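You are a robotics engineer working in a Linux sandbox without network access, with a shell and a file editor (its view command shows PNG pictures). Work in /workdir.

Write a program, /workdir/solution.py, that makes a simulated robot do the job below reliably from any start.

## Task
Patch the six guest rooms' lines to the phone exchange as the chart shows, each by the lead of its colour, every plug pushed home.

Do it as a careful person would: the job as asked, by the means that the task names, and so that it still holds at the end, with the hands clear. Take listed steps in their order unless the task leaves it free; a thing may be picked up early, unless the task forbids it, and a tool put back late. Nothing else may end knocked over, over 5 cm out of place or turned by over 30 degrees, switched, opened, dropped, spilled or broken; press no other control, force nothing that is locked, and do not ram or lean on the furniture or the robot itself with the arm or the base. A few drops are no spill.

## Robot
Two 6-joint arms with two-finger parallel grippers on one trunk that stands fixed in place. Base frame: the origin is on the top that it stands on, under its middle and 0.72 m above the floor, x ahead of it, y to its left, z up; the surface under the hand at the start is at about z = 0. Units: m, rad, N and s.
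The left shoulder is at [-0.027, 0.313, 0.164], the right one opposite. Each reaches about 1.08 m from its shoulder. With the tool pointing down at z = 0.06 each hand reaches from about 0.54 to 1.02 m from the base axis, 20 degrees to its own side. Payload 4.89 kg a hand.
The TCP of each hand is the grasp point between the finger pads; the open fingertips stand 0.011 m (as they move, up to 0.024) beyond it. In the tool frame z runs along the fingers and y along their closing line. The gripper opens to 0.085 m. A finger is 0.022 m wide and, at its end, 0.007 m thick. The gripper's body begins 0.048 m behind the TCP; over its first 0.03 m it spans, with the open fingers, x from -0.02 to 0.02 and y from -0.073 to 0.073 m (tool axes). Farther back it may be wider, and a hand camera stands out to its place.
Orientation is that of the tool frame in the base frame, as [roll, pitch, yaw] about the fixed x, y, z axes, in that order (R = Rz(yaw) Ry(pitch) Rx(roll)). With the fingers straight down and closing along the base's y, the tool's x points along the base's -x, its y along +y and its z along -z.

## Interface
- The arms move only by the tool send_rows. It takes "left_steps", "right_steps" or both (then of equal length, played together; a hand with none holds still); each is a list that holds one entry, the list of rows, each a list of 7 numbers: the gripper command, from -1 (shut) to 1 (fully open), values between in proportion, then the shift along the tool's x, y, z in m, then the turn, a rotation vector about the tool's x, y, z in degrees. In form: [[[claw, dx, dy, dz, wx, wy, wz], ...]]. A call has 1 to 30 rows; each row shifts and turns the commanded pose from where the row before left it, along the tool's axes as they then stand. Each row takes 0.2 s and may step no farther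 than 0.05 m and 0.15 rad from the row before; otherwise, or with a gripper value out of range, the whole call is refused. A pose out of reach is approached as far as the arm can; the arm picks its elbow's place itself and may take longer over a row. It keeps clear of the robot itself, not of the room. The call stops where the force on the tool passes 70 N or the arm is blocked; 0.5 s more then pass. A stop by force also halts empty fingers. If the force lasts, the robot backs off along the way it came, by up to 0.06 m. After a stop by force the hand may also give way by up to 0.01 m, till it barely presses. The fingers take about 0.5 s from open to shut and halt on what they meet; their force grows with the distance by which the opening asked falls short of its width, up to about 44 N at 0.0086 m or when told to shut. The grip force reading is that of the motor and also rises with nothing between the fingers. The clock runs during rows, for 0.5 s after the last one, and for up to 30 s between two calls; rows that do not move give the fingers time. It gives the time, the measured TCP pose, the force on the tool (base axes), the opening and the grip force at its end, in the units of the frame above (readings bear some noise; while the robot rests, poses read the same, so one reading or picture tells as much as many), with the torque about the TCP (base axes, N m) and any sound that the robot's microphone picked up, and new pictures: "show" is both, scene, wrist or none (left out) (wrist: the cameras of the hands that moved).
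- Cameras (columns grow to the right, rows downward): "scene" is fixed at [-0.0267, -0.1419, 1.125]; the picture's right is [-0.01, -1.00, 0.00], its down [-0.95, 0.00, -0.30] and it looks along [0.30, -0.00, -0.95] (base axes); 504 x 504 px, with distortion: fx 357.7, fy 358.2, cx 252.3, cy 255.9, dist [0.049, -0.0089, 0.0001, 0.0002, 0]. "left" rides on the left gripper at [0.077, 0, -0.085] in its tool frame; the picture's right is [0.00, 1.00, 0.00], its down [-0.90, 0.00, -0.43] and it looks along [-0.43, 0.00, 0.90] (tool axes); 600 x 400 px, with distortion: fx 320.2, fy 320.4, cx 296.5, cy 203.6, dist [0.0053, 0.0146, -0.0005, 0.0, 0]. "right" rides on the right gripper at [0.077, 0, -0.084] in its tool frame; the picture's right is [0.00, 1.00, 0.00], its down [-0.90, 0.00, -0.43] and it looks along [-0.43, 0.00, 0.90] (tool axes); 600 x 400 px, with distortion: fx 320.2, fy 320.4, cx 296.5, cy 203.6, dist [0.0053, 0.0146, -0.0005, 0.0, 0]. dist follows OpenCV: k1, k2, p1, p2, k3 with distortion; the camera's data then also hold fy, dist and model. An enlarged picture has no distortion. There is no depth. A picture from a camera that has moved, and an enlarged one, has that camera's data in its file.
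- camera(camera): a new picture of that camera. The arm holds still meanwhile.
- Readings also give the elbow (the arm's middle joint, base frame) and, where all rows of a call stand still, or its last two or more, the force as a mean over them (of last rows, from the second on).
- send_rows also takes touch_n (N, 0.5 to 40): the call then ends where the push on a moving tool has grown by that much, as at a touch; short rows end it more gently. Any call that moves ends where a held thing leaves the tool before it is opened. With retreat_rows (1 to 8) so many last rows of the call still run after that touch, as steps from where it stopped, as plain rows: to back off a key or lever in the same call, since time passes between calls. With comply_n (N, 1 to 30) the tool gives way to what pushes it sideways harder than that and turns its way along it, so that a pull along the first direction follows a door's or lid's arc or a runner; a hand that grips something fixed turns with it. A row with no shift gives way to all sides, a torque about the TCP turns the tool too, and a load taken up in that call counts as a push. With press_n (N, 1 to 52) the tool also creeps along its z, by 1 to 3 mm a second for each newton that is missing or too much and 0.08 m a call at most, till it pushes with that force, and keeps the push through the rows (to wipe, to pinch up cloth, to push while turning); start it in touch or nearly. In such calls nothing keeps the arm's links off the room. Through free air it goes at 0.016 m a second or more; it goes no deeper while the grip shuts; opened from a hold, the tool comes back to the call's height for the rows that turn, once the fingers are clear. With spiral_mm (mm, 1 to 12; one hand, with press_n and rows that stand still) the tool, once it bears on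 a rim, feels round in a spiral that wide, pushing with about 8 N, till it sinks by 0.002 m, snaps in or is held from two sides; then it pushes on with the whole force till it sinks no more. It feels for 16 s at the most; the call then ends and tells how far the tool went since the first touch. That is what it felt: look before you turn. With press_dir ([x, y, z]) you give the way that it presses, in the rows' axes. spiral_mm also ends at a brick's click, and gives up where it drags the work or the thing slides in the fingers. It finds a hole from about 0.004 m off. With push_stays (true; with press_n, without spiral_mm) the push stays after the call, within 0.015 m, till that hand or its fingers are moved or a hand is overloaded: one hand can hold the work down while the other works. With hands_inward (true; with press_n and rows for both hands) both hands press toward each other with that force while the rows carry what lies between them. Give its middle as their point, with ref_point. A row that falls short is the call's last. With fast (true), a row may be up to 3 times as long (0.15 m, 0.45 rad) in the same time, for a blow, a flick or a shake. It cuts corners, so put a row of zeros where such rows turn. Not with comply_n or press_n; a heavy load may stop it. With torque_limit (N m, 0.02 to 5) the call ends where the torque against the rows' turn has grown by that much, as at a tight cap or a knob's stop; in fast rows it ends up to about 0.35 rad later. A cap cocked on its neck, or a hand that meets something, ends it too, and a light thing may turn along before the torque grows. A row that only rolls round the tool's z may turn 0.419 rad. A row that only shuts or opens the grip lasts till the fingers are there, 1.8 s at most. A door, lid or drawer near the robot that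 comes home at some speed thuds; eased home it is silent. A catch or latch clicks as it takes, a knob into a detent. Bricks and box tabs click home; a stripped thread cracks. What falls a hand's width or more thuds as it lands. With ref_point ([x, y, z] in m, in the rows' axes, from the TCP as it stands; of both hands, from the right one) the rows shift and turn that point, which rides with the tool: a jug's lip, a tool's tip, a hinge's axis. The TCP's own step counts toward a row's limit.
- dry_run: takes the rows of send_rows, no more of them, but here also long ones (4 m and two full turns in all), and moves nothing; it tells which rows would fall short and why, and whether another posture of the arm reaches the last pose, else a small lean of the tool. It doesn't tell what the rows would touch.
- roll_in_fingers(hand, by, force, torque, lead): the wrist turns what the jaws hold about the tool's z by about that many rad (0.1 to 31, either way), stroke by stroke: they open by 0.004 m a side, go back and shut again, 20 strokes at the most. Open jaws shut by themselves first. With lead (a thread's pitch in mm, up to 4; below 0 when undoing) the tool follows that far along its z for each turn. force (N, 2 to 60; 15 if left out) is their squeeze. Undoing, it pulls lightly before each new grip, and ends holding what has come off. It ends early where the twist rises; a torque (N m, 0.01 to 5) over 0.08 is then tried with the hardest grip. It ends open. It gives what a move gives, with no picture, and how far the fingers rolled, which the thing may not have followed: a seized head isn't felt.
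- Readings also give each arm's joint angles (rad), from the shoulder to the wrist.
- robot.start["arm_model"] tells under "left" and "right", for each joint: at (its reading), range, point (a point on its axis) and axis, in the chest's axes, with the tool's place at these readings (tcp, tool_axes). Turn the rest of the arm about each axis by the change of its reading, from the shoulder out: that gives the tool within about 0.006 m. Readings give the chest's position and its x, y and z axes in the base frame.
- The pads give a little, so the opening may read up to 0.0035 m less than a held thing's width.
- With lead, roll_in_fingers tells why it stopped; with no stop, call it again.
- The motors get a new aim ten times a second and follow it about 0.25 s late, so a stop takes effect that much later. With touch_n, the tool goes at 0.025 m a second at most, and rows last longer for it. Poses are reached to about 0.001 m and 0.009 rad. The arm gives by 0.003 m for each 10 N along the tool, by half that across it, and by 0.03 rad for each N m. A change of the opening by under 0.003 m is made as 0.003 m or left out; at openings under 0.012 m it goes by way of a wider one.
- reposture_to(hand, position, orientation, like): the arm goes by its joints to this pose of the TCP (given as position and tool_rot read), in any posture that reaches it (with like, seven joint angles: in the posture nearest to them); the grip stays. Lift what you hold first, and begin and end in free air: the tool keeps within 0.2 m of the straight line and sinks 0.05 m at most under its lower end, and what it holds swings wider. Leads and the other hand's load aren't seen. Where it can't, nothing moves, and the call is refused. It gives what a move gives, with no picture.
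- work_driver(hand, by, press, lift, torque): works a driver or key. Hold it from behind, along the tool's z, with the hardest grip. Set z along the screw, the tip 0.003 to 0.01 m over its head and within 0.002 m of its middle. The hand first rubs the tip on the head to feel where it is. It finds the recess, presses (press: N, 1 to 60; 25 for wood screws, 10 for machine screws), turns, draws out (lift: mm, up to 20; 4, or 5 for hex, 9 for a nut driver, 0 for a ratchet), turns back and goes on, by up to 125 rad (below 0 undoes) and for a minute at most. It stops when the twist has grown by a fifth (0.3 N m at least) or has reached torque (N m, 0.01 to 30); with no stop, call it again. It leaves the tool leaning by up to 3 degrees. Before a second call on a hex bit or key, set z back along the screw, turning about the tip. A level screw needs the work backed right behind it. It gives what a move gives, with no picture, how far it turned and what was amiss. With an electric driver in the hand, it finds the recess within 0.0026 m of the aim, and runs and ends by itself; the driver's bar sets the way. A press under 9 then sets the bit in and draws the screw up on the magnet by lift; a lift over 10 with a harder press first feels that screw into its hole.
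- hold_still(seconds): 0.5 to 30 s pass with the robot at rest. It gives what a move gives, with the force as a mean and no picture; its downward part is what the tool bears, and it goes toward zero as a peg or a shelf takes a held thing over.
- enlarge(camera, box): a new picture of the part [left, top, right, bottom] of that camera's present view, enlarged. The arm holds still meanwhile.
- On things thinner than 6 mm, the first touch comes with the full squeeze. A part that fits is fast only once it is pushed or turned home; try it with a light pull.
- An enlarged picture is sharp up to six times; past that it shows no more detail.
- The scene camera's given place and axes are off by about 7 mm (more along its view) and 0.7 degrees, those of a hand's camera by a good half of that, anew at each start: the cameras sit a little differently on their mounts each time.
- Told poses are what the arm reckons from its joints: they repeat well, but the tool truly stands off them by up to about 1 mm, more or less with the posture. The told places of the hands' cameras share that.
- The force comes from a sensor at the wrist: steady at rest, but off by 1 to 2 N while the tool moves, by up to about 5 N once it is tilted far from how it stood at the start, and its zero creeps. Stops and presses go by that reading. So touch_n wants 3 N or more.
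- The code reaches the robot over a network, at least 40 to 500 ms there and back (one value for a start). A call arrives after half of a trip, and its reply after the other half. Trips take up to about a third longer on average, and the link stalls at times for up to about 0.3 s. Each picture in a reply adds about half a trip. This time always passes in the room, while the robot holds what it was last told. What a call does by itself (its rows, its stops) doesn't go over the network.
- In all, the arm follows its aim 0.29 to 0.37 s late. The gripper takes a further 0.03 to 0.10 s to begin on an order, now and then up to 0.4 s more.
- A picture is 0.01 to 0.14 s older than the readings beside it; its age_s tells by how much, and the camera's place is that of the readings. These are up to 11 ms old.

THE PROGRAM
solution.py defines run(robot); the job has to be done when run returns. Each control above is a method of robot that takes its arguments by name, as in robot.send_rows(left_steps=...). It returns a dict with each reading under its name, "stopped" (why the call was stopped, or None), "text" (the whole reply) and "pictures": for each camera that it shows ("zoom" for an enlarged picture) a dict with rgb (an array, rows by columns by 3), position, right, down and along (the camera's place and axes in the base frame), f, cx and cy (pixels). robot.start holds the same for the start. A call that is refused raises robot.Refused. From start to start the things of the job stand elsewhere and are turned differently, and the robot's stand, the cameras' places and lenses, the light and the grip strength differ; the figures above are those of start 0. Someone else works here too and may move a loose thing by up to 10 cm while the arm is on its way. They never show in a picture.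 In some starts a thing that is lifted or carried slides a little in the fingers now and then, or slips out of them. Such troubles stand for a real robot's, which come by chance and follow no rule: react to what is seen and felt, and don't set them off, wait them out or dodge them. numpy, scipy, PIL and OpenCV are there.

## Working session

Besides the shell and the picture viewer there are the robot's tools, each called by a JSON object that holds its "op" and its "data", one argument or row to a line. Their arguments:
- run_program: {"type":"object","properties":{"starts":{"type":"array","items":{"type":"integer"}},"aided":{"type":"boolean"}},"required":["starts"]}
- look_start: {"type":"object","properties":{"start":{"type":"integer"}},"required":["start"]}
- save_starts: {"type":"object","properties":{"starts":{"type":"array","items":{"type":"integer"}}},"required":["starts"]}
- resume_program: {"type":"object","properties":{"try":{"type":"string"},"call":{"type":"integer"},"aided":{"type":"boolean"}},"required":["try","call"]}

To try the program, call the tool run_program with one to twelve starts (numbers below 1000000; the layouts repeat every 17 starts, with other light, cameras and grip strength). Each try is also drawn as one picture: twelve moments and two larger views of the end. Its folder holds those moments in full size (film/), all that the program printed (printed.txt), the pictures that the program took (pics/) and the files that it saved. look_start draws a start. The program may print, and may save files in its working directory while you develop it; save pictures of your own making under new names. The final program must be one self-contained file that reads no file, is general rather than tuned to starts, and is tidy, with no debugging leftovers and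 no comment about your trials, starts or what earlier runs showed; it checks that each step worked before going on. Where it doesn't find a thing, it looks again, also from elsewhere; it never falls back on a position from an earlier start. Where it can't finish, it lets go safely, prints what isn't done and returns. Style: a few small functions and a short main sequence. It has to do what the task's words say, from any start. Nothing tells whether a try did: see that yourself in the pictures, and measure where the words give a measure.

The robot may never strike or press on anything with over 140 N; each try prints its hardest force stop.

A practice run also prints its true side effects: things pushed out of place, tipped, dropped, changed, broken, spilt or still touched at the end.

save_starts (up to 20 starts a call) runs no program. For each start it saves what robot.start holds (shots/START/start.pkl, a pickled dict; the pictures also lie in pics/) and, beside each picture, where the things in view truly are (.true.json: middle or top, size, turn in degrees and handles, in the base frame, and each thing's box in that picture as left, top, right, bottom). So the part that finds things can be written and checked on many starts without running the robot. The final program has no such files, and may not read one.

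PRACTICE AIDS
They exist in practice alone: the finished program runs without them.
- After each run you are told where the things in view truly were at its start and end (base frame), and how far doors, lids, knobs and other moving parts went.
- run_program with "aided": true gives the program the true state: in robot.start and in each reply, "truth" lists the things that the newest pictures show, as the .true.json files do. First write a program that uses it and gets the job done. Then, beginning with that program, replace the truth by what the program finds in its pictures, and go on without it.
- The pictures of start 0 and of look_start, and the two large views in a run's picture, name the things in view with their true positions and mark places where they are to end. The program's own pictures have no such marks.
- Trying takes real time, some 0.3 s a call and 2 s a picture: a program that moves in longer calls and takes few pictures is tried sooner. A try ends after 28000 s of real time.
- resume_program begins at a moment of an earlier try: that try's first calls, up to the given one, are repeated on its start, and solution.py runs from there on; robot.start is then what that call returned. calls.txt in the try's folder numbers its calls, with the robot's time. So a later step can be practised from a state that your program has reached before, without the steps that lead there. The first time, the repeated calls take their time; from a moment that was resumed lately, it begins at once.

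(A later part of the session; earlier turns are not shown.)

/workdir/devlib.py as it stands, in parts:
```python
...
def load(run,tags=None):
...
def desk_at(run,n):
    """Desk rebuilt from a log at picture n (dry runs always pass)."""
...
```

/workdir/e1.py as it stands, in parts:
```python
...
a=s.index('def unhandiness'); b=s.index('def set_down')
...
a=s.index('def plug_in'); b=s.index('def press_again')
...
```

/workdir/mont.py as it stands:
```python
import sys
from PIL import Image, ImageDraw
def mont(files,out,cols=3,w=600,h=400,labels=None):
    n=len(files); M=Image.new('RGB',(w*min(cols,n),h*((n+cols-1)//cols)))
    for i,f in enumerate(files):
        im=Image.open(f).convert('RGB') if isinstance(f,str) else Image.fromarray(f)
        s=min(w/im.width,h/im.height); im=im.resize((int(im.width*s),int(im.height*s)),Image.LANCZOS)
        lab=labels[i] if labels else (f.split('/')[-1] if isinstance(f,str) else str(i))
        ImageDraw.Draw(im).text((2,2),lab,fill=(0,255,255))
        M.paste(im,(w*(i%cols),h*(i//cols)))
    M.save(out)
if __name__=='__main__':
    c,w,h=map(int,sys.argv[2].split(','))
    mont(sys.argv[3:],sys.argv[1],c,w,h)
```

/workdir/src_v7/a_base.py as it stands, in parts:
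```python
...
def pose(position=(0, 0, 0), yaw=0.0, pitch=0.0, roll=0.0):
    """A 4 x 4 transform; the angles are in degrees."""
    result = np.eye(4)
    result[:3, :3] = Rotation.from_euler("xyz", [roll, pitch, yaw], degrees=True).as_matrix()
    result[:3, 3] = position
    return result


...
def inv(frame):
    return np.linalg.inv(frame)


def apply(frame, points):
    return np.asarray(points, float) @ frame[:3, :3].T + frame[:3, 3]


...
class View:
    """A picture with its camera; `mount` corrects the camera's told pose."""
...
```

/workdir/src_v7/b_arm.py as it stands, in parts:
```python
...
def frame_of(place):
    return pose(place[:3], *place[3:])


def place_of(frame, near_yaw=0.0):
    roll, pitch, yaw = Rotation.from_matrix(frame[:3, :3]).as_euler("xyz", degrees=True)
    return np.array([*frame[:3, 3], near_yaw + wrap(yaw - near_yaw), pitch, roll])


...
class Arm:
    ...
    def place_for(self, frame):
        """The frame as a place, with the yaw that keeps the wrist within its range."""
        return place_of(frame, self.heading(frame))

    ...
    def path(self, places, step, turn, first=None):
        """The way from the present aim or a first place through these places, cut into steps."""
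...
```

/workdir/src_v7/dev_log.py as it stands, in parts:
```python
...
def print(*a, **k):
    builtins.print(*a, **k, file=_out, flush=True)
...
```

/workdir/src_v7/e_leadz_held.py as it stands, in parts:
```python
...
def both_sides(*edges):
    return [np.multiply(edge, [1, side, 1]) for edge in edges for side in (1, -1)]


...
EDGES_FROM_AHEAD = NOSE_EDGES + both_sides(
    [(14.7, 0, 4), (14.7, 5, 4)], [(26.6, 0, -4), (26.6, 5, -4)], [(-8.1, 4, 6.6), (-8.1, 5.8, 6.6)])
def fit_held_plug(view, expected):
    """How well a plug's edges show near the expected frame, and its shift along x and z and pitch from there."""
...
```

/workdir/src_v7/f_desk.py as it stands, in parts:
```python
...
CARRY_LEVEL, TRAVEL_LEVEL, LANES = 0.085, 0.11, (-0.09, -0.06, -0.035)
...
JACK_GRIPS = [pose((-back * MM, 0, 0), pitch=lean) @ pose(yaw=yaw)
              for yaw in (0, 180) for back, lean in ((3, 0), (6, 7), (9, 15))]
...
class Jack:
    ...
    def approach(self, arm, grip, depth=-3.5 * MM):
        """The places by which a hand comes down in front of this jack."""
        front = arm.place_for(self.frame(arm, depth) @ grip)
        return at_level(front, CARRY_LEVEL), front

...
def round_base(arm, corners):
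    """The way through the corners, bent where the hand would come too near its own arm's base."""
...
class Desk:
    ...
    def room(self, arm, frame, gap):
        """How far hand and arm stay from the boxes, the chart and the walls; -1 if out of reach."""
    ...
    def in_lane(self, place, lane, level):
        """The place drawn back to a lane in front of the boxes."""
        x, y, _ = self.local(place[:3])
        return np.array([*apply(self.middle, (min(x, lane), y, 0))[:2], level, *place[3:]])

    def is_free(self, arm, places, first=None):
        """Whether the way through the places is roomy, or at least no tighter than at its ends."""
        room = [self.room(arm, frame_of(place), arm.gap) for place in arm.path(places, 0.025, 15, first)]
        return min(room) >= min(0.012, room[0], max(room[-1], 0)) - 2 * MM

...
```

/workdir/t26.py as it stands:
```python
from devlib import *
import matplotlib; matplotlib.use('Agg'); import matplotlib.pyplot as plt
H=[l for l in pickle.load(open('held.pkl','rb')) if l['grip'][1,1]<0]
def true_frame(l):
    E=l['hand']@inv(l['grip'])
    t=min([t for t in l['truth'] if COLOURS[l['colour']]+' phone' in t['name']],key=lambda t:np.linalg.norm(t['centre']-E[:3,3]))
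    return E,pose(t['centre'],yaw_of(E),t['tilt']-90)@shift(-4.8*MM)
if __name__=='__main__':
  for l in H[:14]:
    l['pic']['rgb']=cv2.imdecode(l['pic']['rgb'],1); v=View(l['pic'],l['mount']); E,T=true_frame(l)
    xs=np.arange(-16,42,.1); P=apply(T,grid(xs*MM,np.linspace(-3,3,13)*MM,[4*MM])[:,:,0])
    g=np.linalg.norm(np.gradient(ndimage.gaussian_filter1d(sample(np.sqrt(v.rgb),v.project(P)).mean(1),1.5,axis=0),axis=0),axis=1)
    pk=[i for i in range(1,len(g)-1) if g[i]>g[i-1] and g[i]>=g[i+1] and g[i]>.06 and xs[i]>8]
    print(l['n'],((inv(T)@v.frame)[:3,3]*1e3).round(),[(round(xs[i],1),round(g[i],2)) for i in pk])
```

```bash
cd /workdir && sed -i '/matplotlib/d' t26.py; python3 t26.py 2>&1 | sed 's/np.float[0-9]*//g'
```

```text
843 [71.  2. 98.] [((10.1), (0.09)), ((11.3), (0.4)), ((13.1), (0.17)), ((14.7), (1.34)), ((15.4), (0.15)), ((16.0), (0.09)), ((16.6), (0.11)), ((18.0), (0.07)), ((25.6), (2.89)), ((28.8), (1.59)), ((30.2), (0.58))]
1311 [90.  1. 74.] [((9.3), (0.24)), ((10.3), (0.19)), ((11.2), (0.11)), ((12.3), (0.06)), ((13.3), (0.25)), ((14.1), (0.07)), ((16.1), (2.08)), ((26.2), (1.98)), ((30.3), (1.43)), ((32.9), (0.12))]
1336 [91.  2. 72.] [((9.8), (0.12)), ((11.1), (0.28)), ((13.0), (0.08)), ((14.1), (0.17)), ((14.8), (0.07)), ((15.9), (0.32)), ((17.2), (1.45)), ((20.0), (0.13)), ((20.8), (0.1)), ((21.9), (0.18)), ((24.0), (0.24)), ((25.1), (0.18)), ((26.9), (0.14)), ((27.4), (0.57)), ((31.5), (1.37)), ((33.9), (0.09))]
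1361 [92.  1. 67.] [((11.1), (0.06)), ((12.5), (0.2)), ((13.1), (0.16)), ((14.6), (0.09)), ((15.5), (0.17)), ((16.2), (0.09)), ((17.3), (0.33)), ((19.0), (0.54)), ((19.8), (0.07)), ((20.7), (0.19)), ((28.9), (0.07)), ((29.4), (2.05)), ((33.4), (1.27)), ((35.5), (0.06))]
1388 [93.  1. 68.] [((11.0), (0.08)), ((12.4), (0.22)), ((13.0), (0.15)), ((14.6), (0.08)), ((15.5), (0.19)), ((16.1), (0.09)), ((17.3), (0.33)), ((18.9), (0.58)), ((20.6), (0.19)), ((21.3), (0.17)), ((28.8), (0.07)), ((29.5), (2.01)), ((33.5), (1.29)), ((35.7), (0.1))]
1418 [94.  1. 66.] [((12.3), (0.07)), ((13.1), (0.25)), ((15.0), (0.09)), ((15.7), (0.13)), ((16.3), (0.18)), ((17.0), (0.1)), ((18.0), (0.33)), ((20.0), (0.13)), ((29.8), (0.08)), ((30.4), (2.17)), ((34.4), (1.33)), ((36.6), (0.12))]
1443 [91.  1. 64.] [((12.5), (0.11)), ((13.6), (0.26)), ((16.2), (0.12)), ((16.7), (0.18)), ((18.4), (0.34)), ((20.2), (0.09)), ((28.3), (0.06)), ((30.9), (2.38)), ((34.7), (1.39)), ((36.6), (0.22))]
1471 [93.  1. 67.] [((11.6), (0.08)), ((12.6), (0.24)), ((13.8), (0.07)), ((15.2), (0.14)), ((15.7), (0.11)), ((16.6), (0.08)), ((17.5), (0.35)), ((18.4), (0.12)), ((19.3), (0.11)), ((29.9), (2.18)), ((33.8), (1.3)), ((35.9), (0.09))]
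1501 [94.  1. 65.] [((11.8), (0.07)), ((12.4), (0.08)), ((13.2), (0.24)), ((15.5), (0.1)), ((16.5), (0.21)), ((17.1), (0.09)), ((18.1), (0.35)), ((18.9), (0.13)), ((20.2), (0.1)), ((30.8), (2.1)), ((34.8), (1.34)), ((36.8), (0.17))]
1526 [94.  1. 67.] [((12.1), (0.1)), ((13.4), (0.28)), ((15.5), (0.13)), ((16.5), (0.13)), ((17.3), (0.13)), ((18.1), (0.33)), ((18.9), (0.14)), ((20.0), (0.09)), ((30.0), (0.08)), ((30.6), (2.19)), ((34.5), (1.27)), ((36.7), (0.11))]
1631 [91.  0. 64.] [((13.8), (0.22)), ((14.4), (0.13)), ((17.0), (0.18)), ((18.7), (0.31)), ((20.5), (0.09)), ((31.1), (2.27)), ((35.0), (1.32)), ((36.9), (0.37))]
1659 [95.  1. 64.] [((12.9), (0.08)), ((14.2), (0.32)), ((16.2), (0.1)), ((16.9), (0.1)), ((17.5), (0.17)), ((18.2), (0.1)), ((19.2), (0.31)), ((21.2), (0.06)), ((31.9), (2.2)), ((35.9), (1.37)), ((37.9), (0.35))]
1684 [90.  1. 66.] [((11.3), (0.08)), ((12.2), (0.25)), ((13.2), (0.08)), ((14.8), (0.17)), ((15.2), (0.15)), ((16.9), (0.35)), ((18.8), (0.09)), ((28.8), (0.08)), ((29.4), (2.42)), ((33.2), (1.35)), ((35.2), (0.36))]
1735 [93.  1. 64.] [((12.4), (0.08)), ((13.8), (0.27)), ((15.9), (0.12)), ((16.5), (0.08)), ((16.9), (0.13)), ((17.8), (0.1)), ((18.7), (0.33)), ((31.2), (2.15)), ((35.1), (1.43)), ((37.1), (0.35))]
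```

```bash
cd /workdir && sed -i "s/t\['tilt'\]-90/90-t['tilt']/; s/g\[i\]>.06/g[i]>.28/" t26.py; python3 t26.py 2>&1 | sed 's/np.float[0-9]*//g'
```

```text
843 [71.  2. 98.] [((11.3), (0.4)), ((14.7), (1.34)), ((25.6), (2.89)), ((28.8), (1.59)), ((30.2), (0.58))]
1311 [90.  1. 74.] [((16.1), (2.08)), ((26.2), (1.98)), ((30.3), (1.43))]
1336 [86.  2. 77.] [((10.3), (0.3)), ((14.9), (0.33)), ((16.1), (1.52)), ((25.8), (0.57)), ((29.8), (1.39))]
1361 [82.  1. 79.] [((15.1), (0.35)), ((16.5), (0.6)), ((26.1), (2.08)), ((29.8), (1.24))]
1388 [83.  1. 80.] [((15.1), (0.36)), ((16.5), (0.64)), ((26.1), (2.05)), ((29.9), (1.28))]
1418 [81.  1. 81.] [((11.0), (0.28)), ((15.2), (0.37)), ((26.2), (2.15)), ((29.8), (1.3))]
1443 [76.  1. 80.] [((11.1), (0.29)), ((15.1), (0.38)), ((26.0), (2.47)), ((29.5), (1.39))]
1471 [80.  1. 81.] [((14.8), (0.39)), ((25.8), (2.15)), ((29.5), (1.28))]
1501 [78.  1. 82.] [((14.8), (0.39)), ((25.8), (2.09)), ((29.4), (1.4))]
1526 [81.  1. 81.] [((11.3), (0.31)), ((15.3), (0.36)), ((26.4), (2.2)), ((30.0), (1.25))]
1631 [76.  0. 81.] [((15.3), (0.34)), ((26.2), (2.35)), ((29.7), (1.28)), ((31.5), (0.36))]
1659 [80.  1. 81.] [((11.6), (0.36)), ((15.6), (0.35)), ((26.7), (2.16)), ((30.3), (1.38)), ((32.2), (0.36))]
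1684 [77.  1. 80.] [((14.4), (0.39)), ((25.4), (2.46)), ((29.0), (1.38)), ((30.9), (0.37))]
1735 [78.  1. 81.] [((11.3), (0.3)), ((15.2), (0.38)), ((26.1), (2.19)), ((29.7), (1.43)), ((31.6), (0.35))]
```

```bash
cd /workdir && cat > t27.py <<'E'
from t26 import *
import devlib
for l in H: l['pic']['rgb']=cv2.imdecode(l['pic']['rgb'],1)
base=[[(26,0,4),(26,5,4)],[(19,5.87,4),(25.5,5.87,4)],[(15.1,0,4),(15.1,5,4)],[(28,0,1.5),(28,4.5,1.5)],[(-8.1,4,6.6),(-8.1,5.8,6.6)]]
for name,E_ in dict(a=base,b=base+[[(9,7.3,6.3),(13,7.3,6.3)]],c=[[(26,0,4),(26,5,4)],[(19,6,4),(25.5,6,4)]]+base[2:]).items():
  devlib.EDGES_FROM_AHEAD[:]=both_sides(*E_); R=[]
  for l in H:
    v=View(l['pic'],l['mount']); E,T=true_frame(l); s,x,z,p=fit_held_plug(v,E); D=inv(T)@E@pose((x,0,z),pitch=p)
    R.append([s,*(apply(D,(.027,0,0))*1e3-[27,0,0])[::2],place_of(D)[4]])
  R=np.array(R); print(name,'\n',R.T.round(2),R.mean(0),R.std(0))
E
python3 t27.py
```

```text
a 
 [[ 0.82  0.5   0.25  0.27  0.25  0.22  0.23  0.16  0.2   0.19  0.22  0.21  0.22  0.22  0.17  0.17  0.21  0.19  0.18  0.28  0.18  0.12]
 [-0.3   0.06 -0.02  0.2  -0.14  0.38 -0.27 -0.13 -0.35  0.04 -0.11  0.57 -0.79  0.2   0.47  0.96  0.08  0.6  -0.23  0.65 -0.49 -0.4 ]
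 [ 0.16 -0.13  0.09  0.19 -0.32  0.3  -0.41  0.07 -0.24 -0.46 -0.45 -0.12 -0.28  0.06  0.85  0.58  0.21  0.52 -0.67  0.33  0.32 -0.36]
 [-0.09  0.31  0.38  0.28  1.08  0.03  0.28  0.33  0.43  0.8  -0.    0.61  0.9  -0.49 -0.39 -0.57 -0.4   0.33  0.48  0.13 -0.06  0.98]] [0.25 0.04 0.01 0.24] [0.14 0.42 0.38 0.46]
b 
 [[ 0.66  0.43  0.19  0.21  0.19  0.15  0.17  0.11  0.14  0.15  0.13  0.19  0.16  0.16  0.07  0.11  0.19  0.13  0.13  0.2   0.1   0.04]
 [-0.3   0.06  1.28  0.91  0.43  0.38 -0.27 -0.04  0.1   0.68  0.34  0.85 -0.61  0.15  0.61  0.68 -0.2   0.6  -0.23  0.65 -0.49  0.06]
 [ 0.16 -0.13  1.71  1.07  0.41  0.3  -0.41  0.18  0.49  0.48  0.14  0.26 -0.01  0.01  1.06  0.22 -0.16  0.52 -0.67  0.33  0.32  0.36]
 [-0.09  0.31 -0.62 -0.42  0.48  0.03  0.28  0.33 -0.17  0.2  -0.3   0.31  0.8  -0.39 -0.59 -0.27 -0.1   0.33  0.48  0.13 -0.06  0.38]] [0.18 0.26 0.3  0.05] [0.13 0.48 0.49 0.37]
c 
 [[ 0.79  0.52  0.29  0.28  0.23  0.23  0.24  0.17  0.19  0.21  0.24  0.21  0.23  0.23  0.16  0.2   0.21  0.19  0.19  0.27  0.16  0.14]
 [-0.7  -0.29 -0.71 -0.89 -0.29 -0.33 -1.37 -0.75 -0.86 -0.3  -1.09 -0.4  -1.54 -0.95 -0.18 -0.2  -1.09 -0.35 -0.51 -0.52 -1.28 -1.29]
 [-0.66 -0.62 -0.72 -1.27 -0.48 -0.59 -2.   -0.72 -0.93 -0.93 -1.96 -1.49 -1.32 -1.58 -0.1  -1.04 -1.41 -0.82 -1.04 -1.3  -0.84 -1.62]
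 [ 0.81  0.71  0.98  1.28  1.18  0.73  1.48  1.03  0.93  1.3   1.3   1.61  1.7   0.81  0.41  0.73  0.9   1.53  0.78  1.43  0.94  1.98]] [ 0.25 -0.72 -1.07  1.12] [0.14 0.41 0.48 0.38]
```

```bash
cd /workdir && cat > t21.py <<'E'
from devlib import *
desk,S,l=desk_at('023_start45',1104); arm=desk.arms[1]; arm.gap=0
F=pose(apply(desk.middle,(.29,-.391,.085)),-13); arm.aim=arm.place_for(F)
jack=Jack(1,1); print([(a.side,place_of(g).round(3)) for a,g in desk.hands[jack]])
goal=jack.approach(arm,JACK_GRIPS[0])[0]
first,last=arm.aim,goal
for lane in LANES:
    way=[desk.in_lane(p,lane,.085) for p in(first,last)]
    pl=[*round_base(arm,[first,*way,last]),goal]
    print(lane,desk.is_free(arm,pl,first)); print(np.array([[*p[:2]*1e3,*p[3:],desk.room(arm,frame_of(p),0)*1e3] for p in arm.path(pl,.04,15,first)]).T.round())
E
python3 t21.py; grep -n -A22 "red -> exchange B" runs/023_start45/out.txt | head -50; awk '$1>1100 && $1<1135' runs/023_start45/dry.txt | cut -c1-220
```

```text
[('left', array([-0.,  0.,  0.,  0.,  0.,  0.])), ('left', array([-0.01,  0.  ,  0.  ,  0.  ,  7.  ,  0.  ])), ('left', array([-0.01,  0.  ,  0.  ,  0.  , 15.  ,  0.  ])), ('left', array([  -0.,    0.,    0., -180.,    0.,    0.])), ('left', array([  -0.01,    0.  ,    0.  , -180.  ,   -7.  ,    0.  ])), ('left', array([  -0.01,    0.  ,    0.  , -180.  ,  -15.  ,    0.  ])), ('right', array([-0.,  0.,  0.,  0.,  0.,  0.])), ('right', array([-0.01,  0.  ,  0.  ,  0.  ,  7.  ,  0.  ])), ('right', array([-0.01,  0.  ,  0.  ,  0.  , 15.  ,  0.  ])), ('right', array([  -0.,    0.,    0., -180.,    0.,    0.])), ('right', array([  -0.01,    0.  ,    0.  , -180.  ,   -7.  ,    0.  ])), ('right', array([  -0.01,    0.  ,    0.  , -180.  ,  -15.  ,    0.  ]))]
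-0.09 False
[[ 494.  460.  425.  391.  356.  322.  287.  253.  218.  183.  149.  114.  114.  114.  114.  114.  114.  114.  114.  114.  114.  142.  170.  170.]
 [-241. -241. -241. -241. -241. -241. -241. -241. -241. -241. -241. -241. -208. -176. -143. -104.  -66.  -28.   10.   49.   87.   87.   87.   87.]
 [ -13.  -13.  -13.  -13.  -13.  -13.  -13.  -13.  -13.  -14.  -14.  -13.  -12.  -10.   -9.   -8.   -6.   -5.   -3.   -2.   -0.   -0.   -0.   -0.]
 [   0.    0.    0.    0.    0.    0.    0.    3.    5.    6.    5.    2.    1.    0.    0.    0.    0.    0.    0.    0.   -0.   -0.   -0.   -0.]
 [   0.   -0.   -0.   -0.   -0.   -0.   -0.   -5.  -10.  -15.  -20.  -23.  -16.   -9.   -2.   -1.   -1.   -1.   -1.   -0.    0.    0.    0.    0.]
 [  28.   34.   39.   45.   53.   59.   74.   59.   41.   22.    1.  -19.  -27.  -31.  -30.    7.   45.   68.   69.   70.   71.   51.   23.   23.]]
-0.06 False
[[ 494.  459.  424.  389.  354.  319.  284.  249.  214.  179.  144.  144.  144.  144.  144.  144.  144.  144.  144.  144.  170.  170.]
 [-241. -241. -241. -241. -241. -241. -241. -241. -241. -241. -241. -208. -176. -143. -104.  -66.  -28.   10.   49.   87.   87.   87.]
 [ -13.  -13.  -13.  -13.  -13.  -13.  -13.  -13.  -14.  -14.  -14.  -12.  -10.   -9.   -8.   -6.   -5.   -3.   -2.   -0.   -0.   -0.]
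 [   0.    0.    0.    0.    0.    0.    0.    4.    5.    6.    4.    2.    1.    0.    0.    0.    0.    0.    0.   -0.   -0.   -0.]
 [   0.   -0.   -0.   -0.   -0.   -0.   -1.   -5.  -10.  -16.  -20.  -13.   -7.   -0.   -0.   -0.   -0.   -0.    0.    0.    0.    0.]
 [  28.   34.   39.   46.   53.   59.   73.   57.   39.   19.   -1.  -12.  -17.  -17.   15.   47.   48.   48.   48.   49.   23.   23.]]
-0.035 False
[[ 494.  456.  418.  381.  343.  305.  267.  234.  202.  169.  169.  169.  169.  169.  169.  169.  169.  169.  169.  170.  170.]
 [-241. -241. -241. -241. -241. -241. -241. -241. -241. -241. -208. -176. -138. -101.  -63.  -26.   12.   49.   87.   87.   87.]
 [ -13.  -13.  -13.  -13.  -13.  -13.  -13.  -13.  -14.  -14.  -12.  -10.   -9.   -7.   -6.   -4.   -3.   -2.   -0.   -0.   -0.]
 [   0.    0.    1.    1.    1.    2.    2.    5.    6.    6.    3.    1.    1.    1.    1.    0.    0.    0.   -0.   -0.   -0.]
 [   0.   -0.   -1.   -1.   -2.   -2.   -3.   -8.  -12.  -17.  -11.   -5.   -4.   -3.   -3.   -2.   -1.   -1.    0.    0.    0.]
 [  28.   33.   38.   45.   52.   65.   65.   50.   32.   14.    2.   -4.   16.   23.   23.   23.   23.   24.   24.   23.   23.]]
152:red -> exchange B  call 1087 t 1582.2
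153-  FORCED RELAY
154-  grasp right relay score 0.95 [ 174. -359.    7.] [2. 0. 0.] 0.02 true [-0.3 -0.1 -0. ] 90
155-  took 0.0151 32.6
156-  lay 0.5 0 [ 293. -392.    7.] -8
157:red -> exchange B  call 1103 t 1627.2
158-  grasp right direct score 0.93 [ 290. -391.    7.] [-13.   0.   0.] 0.026000000000000002 true [ 0.2  0.3 -0. ] 90
159-  took 0.0151 33.0
160-  lay 0.2 0 [ 351. -405.    7.] -13
161:red -> exchange B  call 1119 t 1667.7
162-  grasp right direct score 0.96 [ 346. -402.    7.] [-32.   0.   0.] 0.026000000000000002 true [-0.4  0.5 -0. ] 90
163-  took 0.0151 32.5
164-  lay 2.0 0 [ 319. -410.    7.] -42
165:red -> exchange B  call 1135 t 1707.1
166-  grasp right direct score 0.95 [ 319. -409.    7.] [-51.   0.   0.] 0.026000000000000002 true [-0.8  0.3 -0. ] 90
167-  took 0.0151 32.4
168-  lay 2.1 0 [ 336. -397.    7.] -41
169:red -> exchange B  call 1151 t 1747.2
170-  grasp right direct score 0.95 [ 336. -397.    7.] [-47.   0.   0.] 0.026000000000000002 true [-1.2  0.3 -0. ] 90
171-  took 0.0149 33.0
172-  lay 1.9 0 [ 304. -423.    7.] -67
173:red -> exchange B  call 1167 t 1788.1
174-  grasp right direct score 0.95 [ 303. -421.    7.] [-71.   0.   0.] 0.026000000000000002 true [-0.5 -0.  -0. ] 90
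175-  took 0.0149 33.2
176-  lay 1.8 0 [ 202. -422.    7.] -121
177:red -> exchange B  call 1183 t 1832.2
178-  grasp right direct score 0.95 [ 203. -420.    7.] [-120.    0.    0.] 0.026000000000000002 true [-1.4 -0.4 -0. ] 88
179-  took 0.0151 32.7
180-  lay 0.2 0 [ 154. -411.    7.] -140
181:red -> exchange B  call 1199 t 1877.4
182-  grasp right direct score 0.94 [ 156. -409.    7.] [-139.    0.    0.] 0.026000000000000002 true [-1.5  0.  -0. ] 89
183-  took 0.0151 33.2
184-  held 0.85 x -1.0 z 0.6 pitch 0.6 gap 0.0151 true [-0.5 -0.2  0.9] 90
185-    push -3.0 -> -3.0 [-1.7  0.8 -0.4] heard: snap
186-    push 6.0 -> 4.9 [-6.  -0.9  0.7] heard: snap
187-    push 20.0 -> 13.0 [-23.2   1.3   2.3] heard: snap
188-    push 13.0 -> 13.0 [-2.1  1.3 -0.9] heard: snap
189-  in at 0.0 0.0
190-
191-red -> room 111  call 1222 t 1945.5
192-  FORCED RELAY
193-  grasp right relay score 0.95 [ 117. -270.    7.] [-84.   0.   0.] 0.026000000000000002 true [-1.3 -0.2 -0. ] 90
194-  took 0.0149 32.7
195-  lay 0.5 0 [  94. -331.    7.] -94
196-red -> room 111  call 1238 t 1985.9
197-  grasp right direct score 0.66 [  90. -313.    7.] [ 96. -15.   0.] 0.026000000000000002 true [ 7.3 -1.   7. ] 69
198-  took 0.0139 32.6
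199-Trying the red lead again: the plug lies on its side.
200-red -> room 111  call 1250 t 2013.5
201-  grasp left boot score 0.78 [  82. -310.    8.] [-71.   0. -20.] 0.016 true [-4.4  3.5  7. ] 68
```

```bash
cd /workdir && sed -i 's/^for lane in LANES:/import devlib\nfor lane,devlib.LEAST_WRIST_RADIUS in itertools.product(LANES,(.33,.35)):/; s/print(np.array(\[\[\*p\[:2\]\*1e3,\*p\[3:\]/print(np.array([[*p[5:]/; /^jack=/s/;.*//' t21.py && python3 t21.py; python3 - <<'E'
from devlib import *
ims=[pickle.load(open(f'shots/{s}/start.pkl','rb'))['pictures']['scene']['rgb'] for s in range(17)]
mont(ims,'v/a.png',6,320,320,[str(s) for s in range(17)])
E
```

```text
-0.09 False
[[  0.  -0.  -1.  -1.  -2.  -2.  -7. -12. -18. -24. -29. -33. -25. -18. -10.  -3.  -3.  -2.  -1.  -1.   0.   0.   0.   0.]
 [ 28.  33.  38.  43.  50.  56.  69.  68.  57.  47.  37.  29.  16.   9.   7.   9.  46.  68.  69.  70.  71.  51.  23.  23.]]
-0.09 True
[[  0.  -0.  -0.  -0.  -1.  -5. -11. -16. -22. -29. -34. -38. -30. -22. -15.  -8.  -1.  -0.  -0.  -0.  -0.   0.   0.   0.   0.]
 [ 28.  33.  39.  44.  52.  52.  62.  75.  68.  63.  59.  55.  41.  31.  27.  27.  32.  65.  69.  69.  70.  71.  51.  23.  23.]]
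-0.06 True
[[  0.  -0.  -1.  -1.  -2.  -2.  -7. -13. -19. -24. -30. -23. -16.  -9.  -2.  -1.  -1.  -1.  -0.   0.   0.   0.]
 [ 28.  33.  38.  44.  50.  56.  71.  67.  56.  46.  36.  24.  17.  15.  17.  47.  48.  48.  48.  49.  23.  23.]]
-0.06 True
[[  0.  -0.  -0.  -1.  -1.  -6. -11. -17. -23. -29. -35. -27. -20. -13.  -6.  -5.  -4.  -2.  -1.   0.   0.   0.]
 [ 28.  33.  38.  45.  52.  52.  63.  74.  68.  62.  58.  45.  37.  33.  33.  47.  47.  48.  48.  49.  23.  23.]]
-0.035 True
[[  0.  -0.  -0.  -0.  -1.  -1.  -5. -10. -15. -21. -26. -20. -13.  -7.  -0.  -0.  -0.  -0.  -0.   0.   0.   0.]
 [ 28.  33.  38.  43.  51.  57.  63.  72.  62.  52.  43.  32.  25.  22.  24.  23.  23.  23.  24.  24.  23.  23.]]
-0.035 True
[[  0.  -1.  -2.  -2.  -3.  -4.  -9. -14. -19. -25. -31. -24. -18. -11.  -5.  -4.  -3.  -2.  -1.   0.   0.   0.]
 [ 28.  32.  36.  41.  46.  52.  55.  74.  71.  66.  61.  49.  42.  38.  23.  23.  23.  23.  24.  24.  23.  23.]]
```

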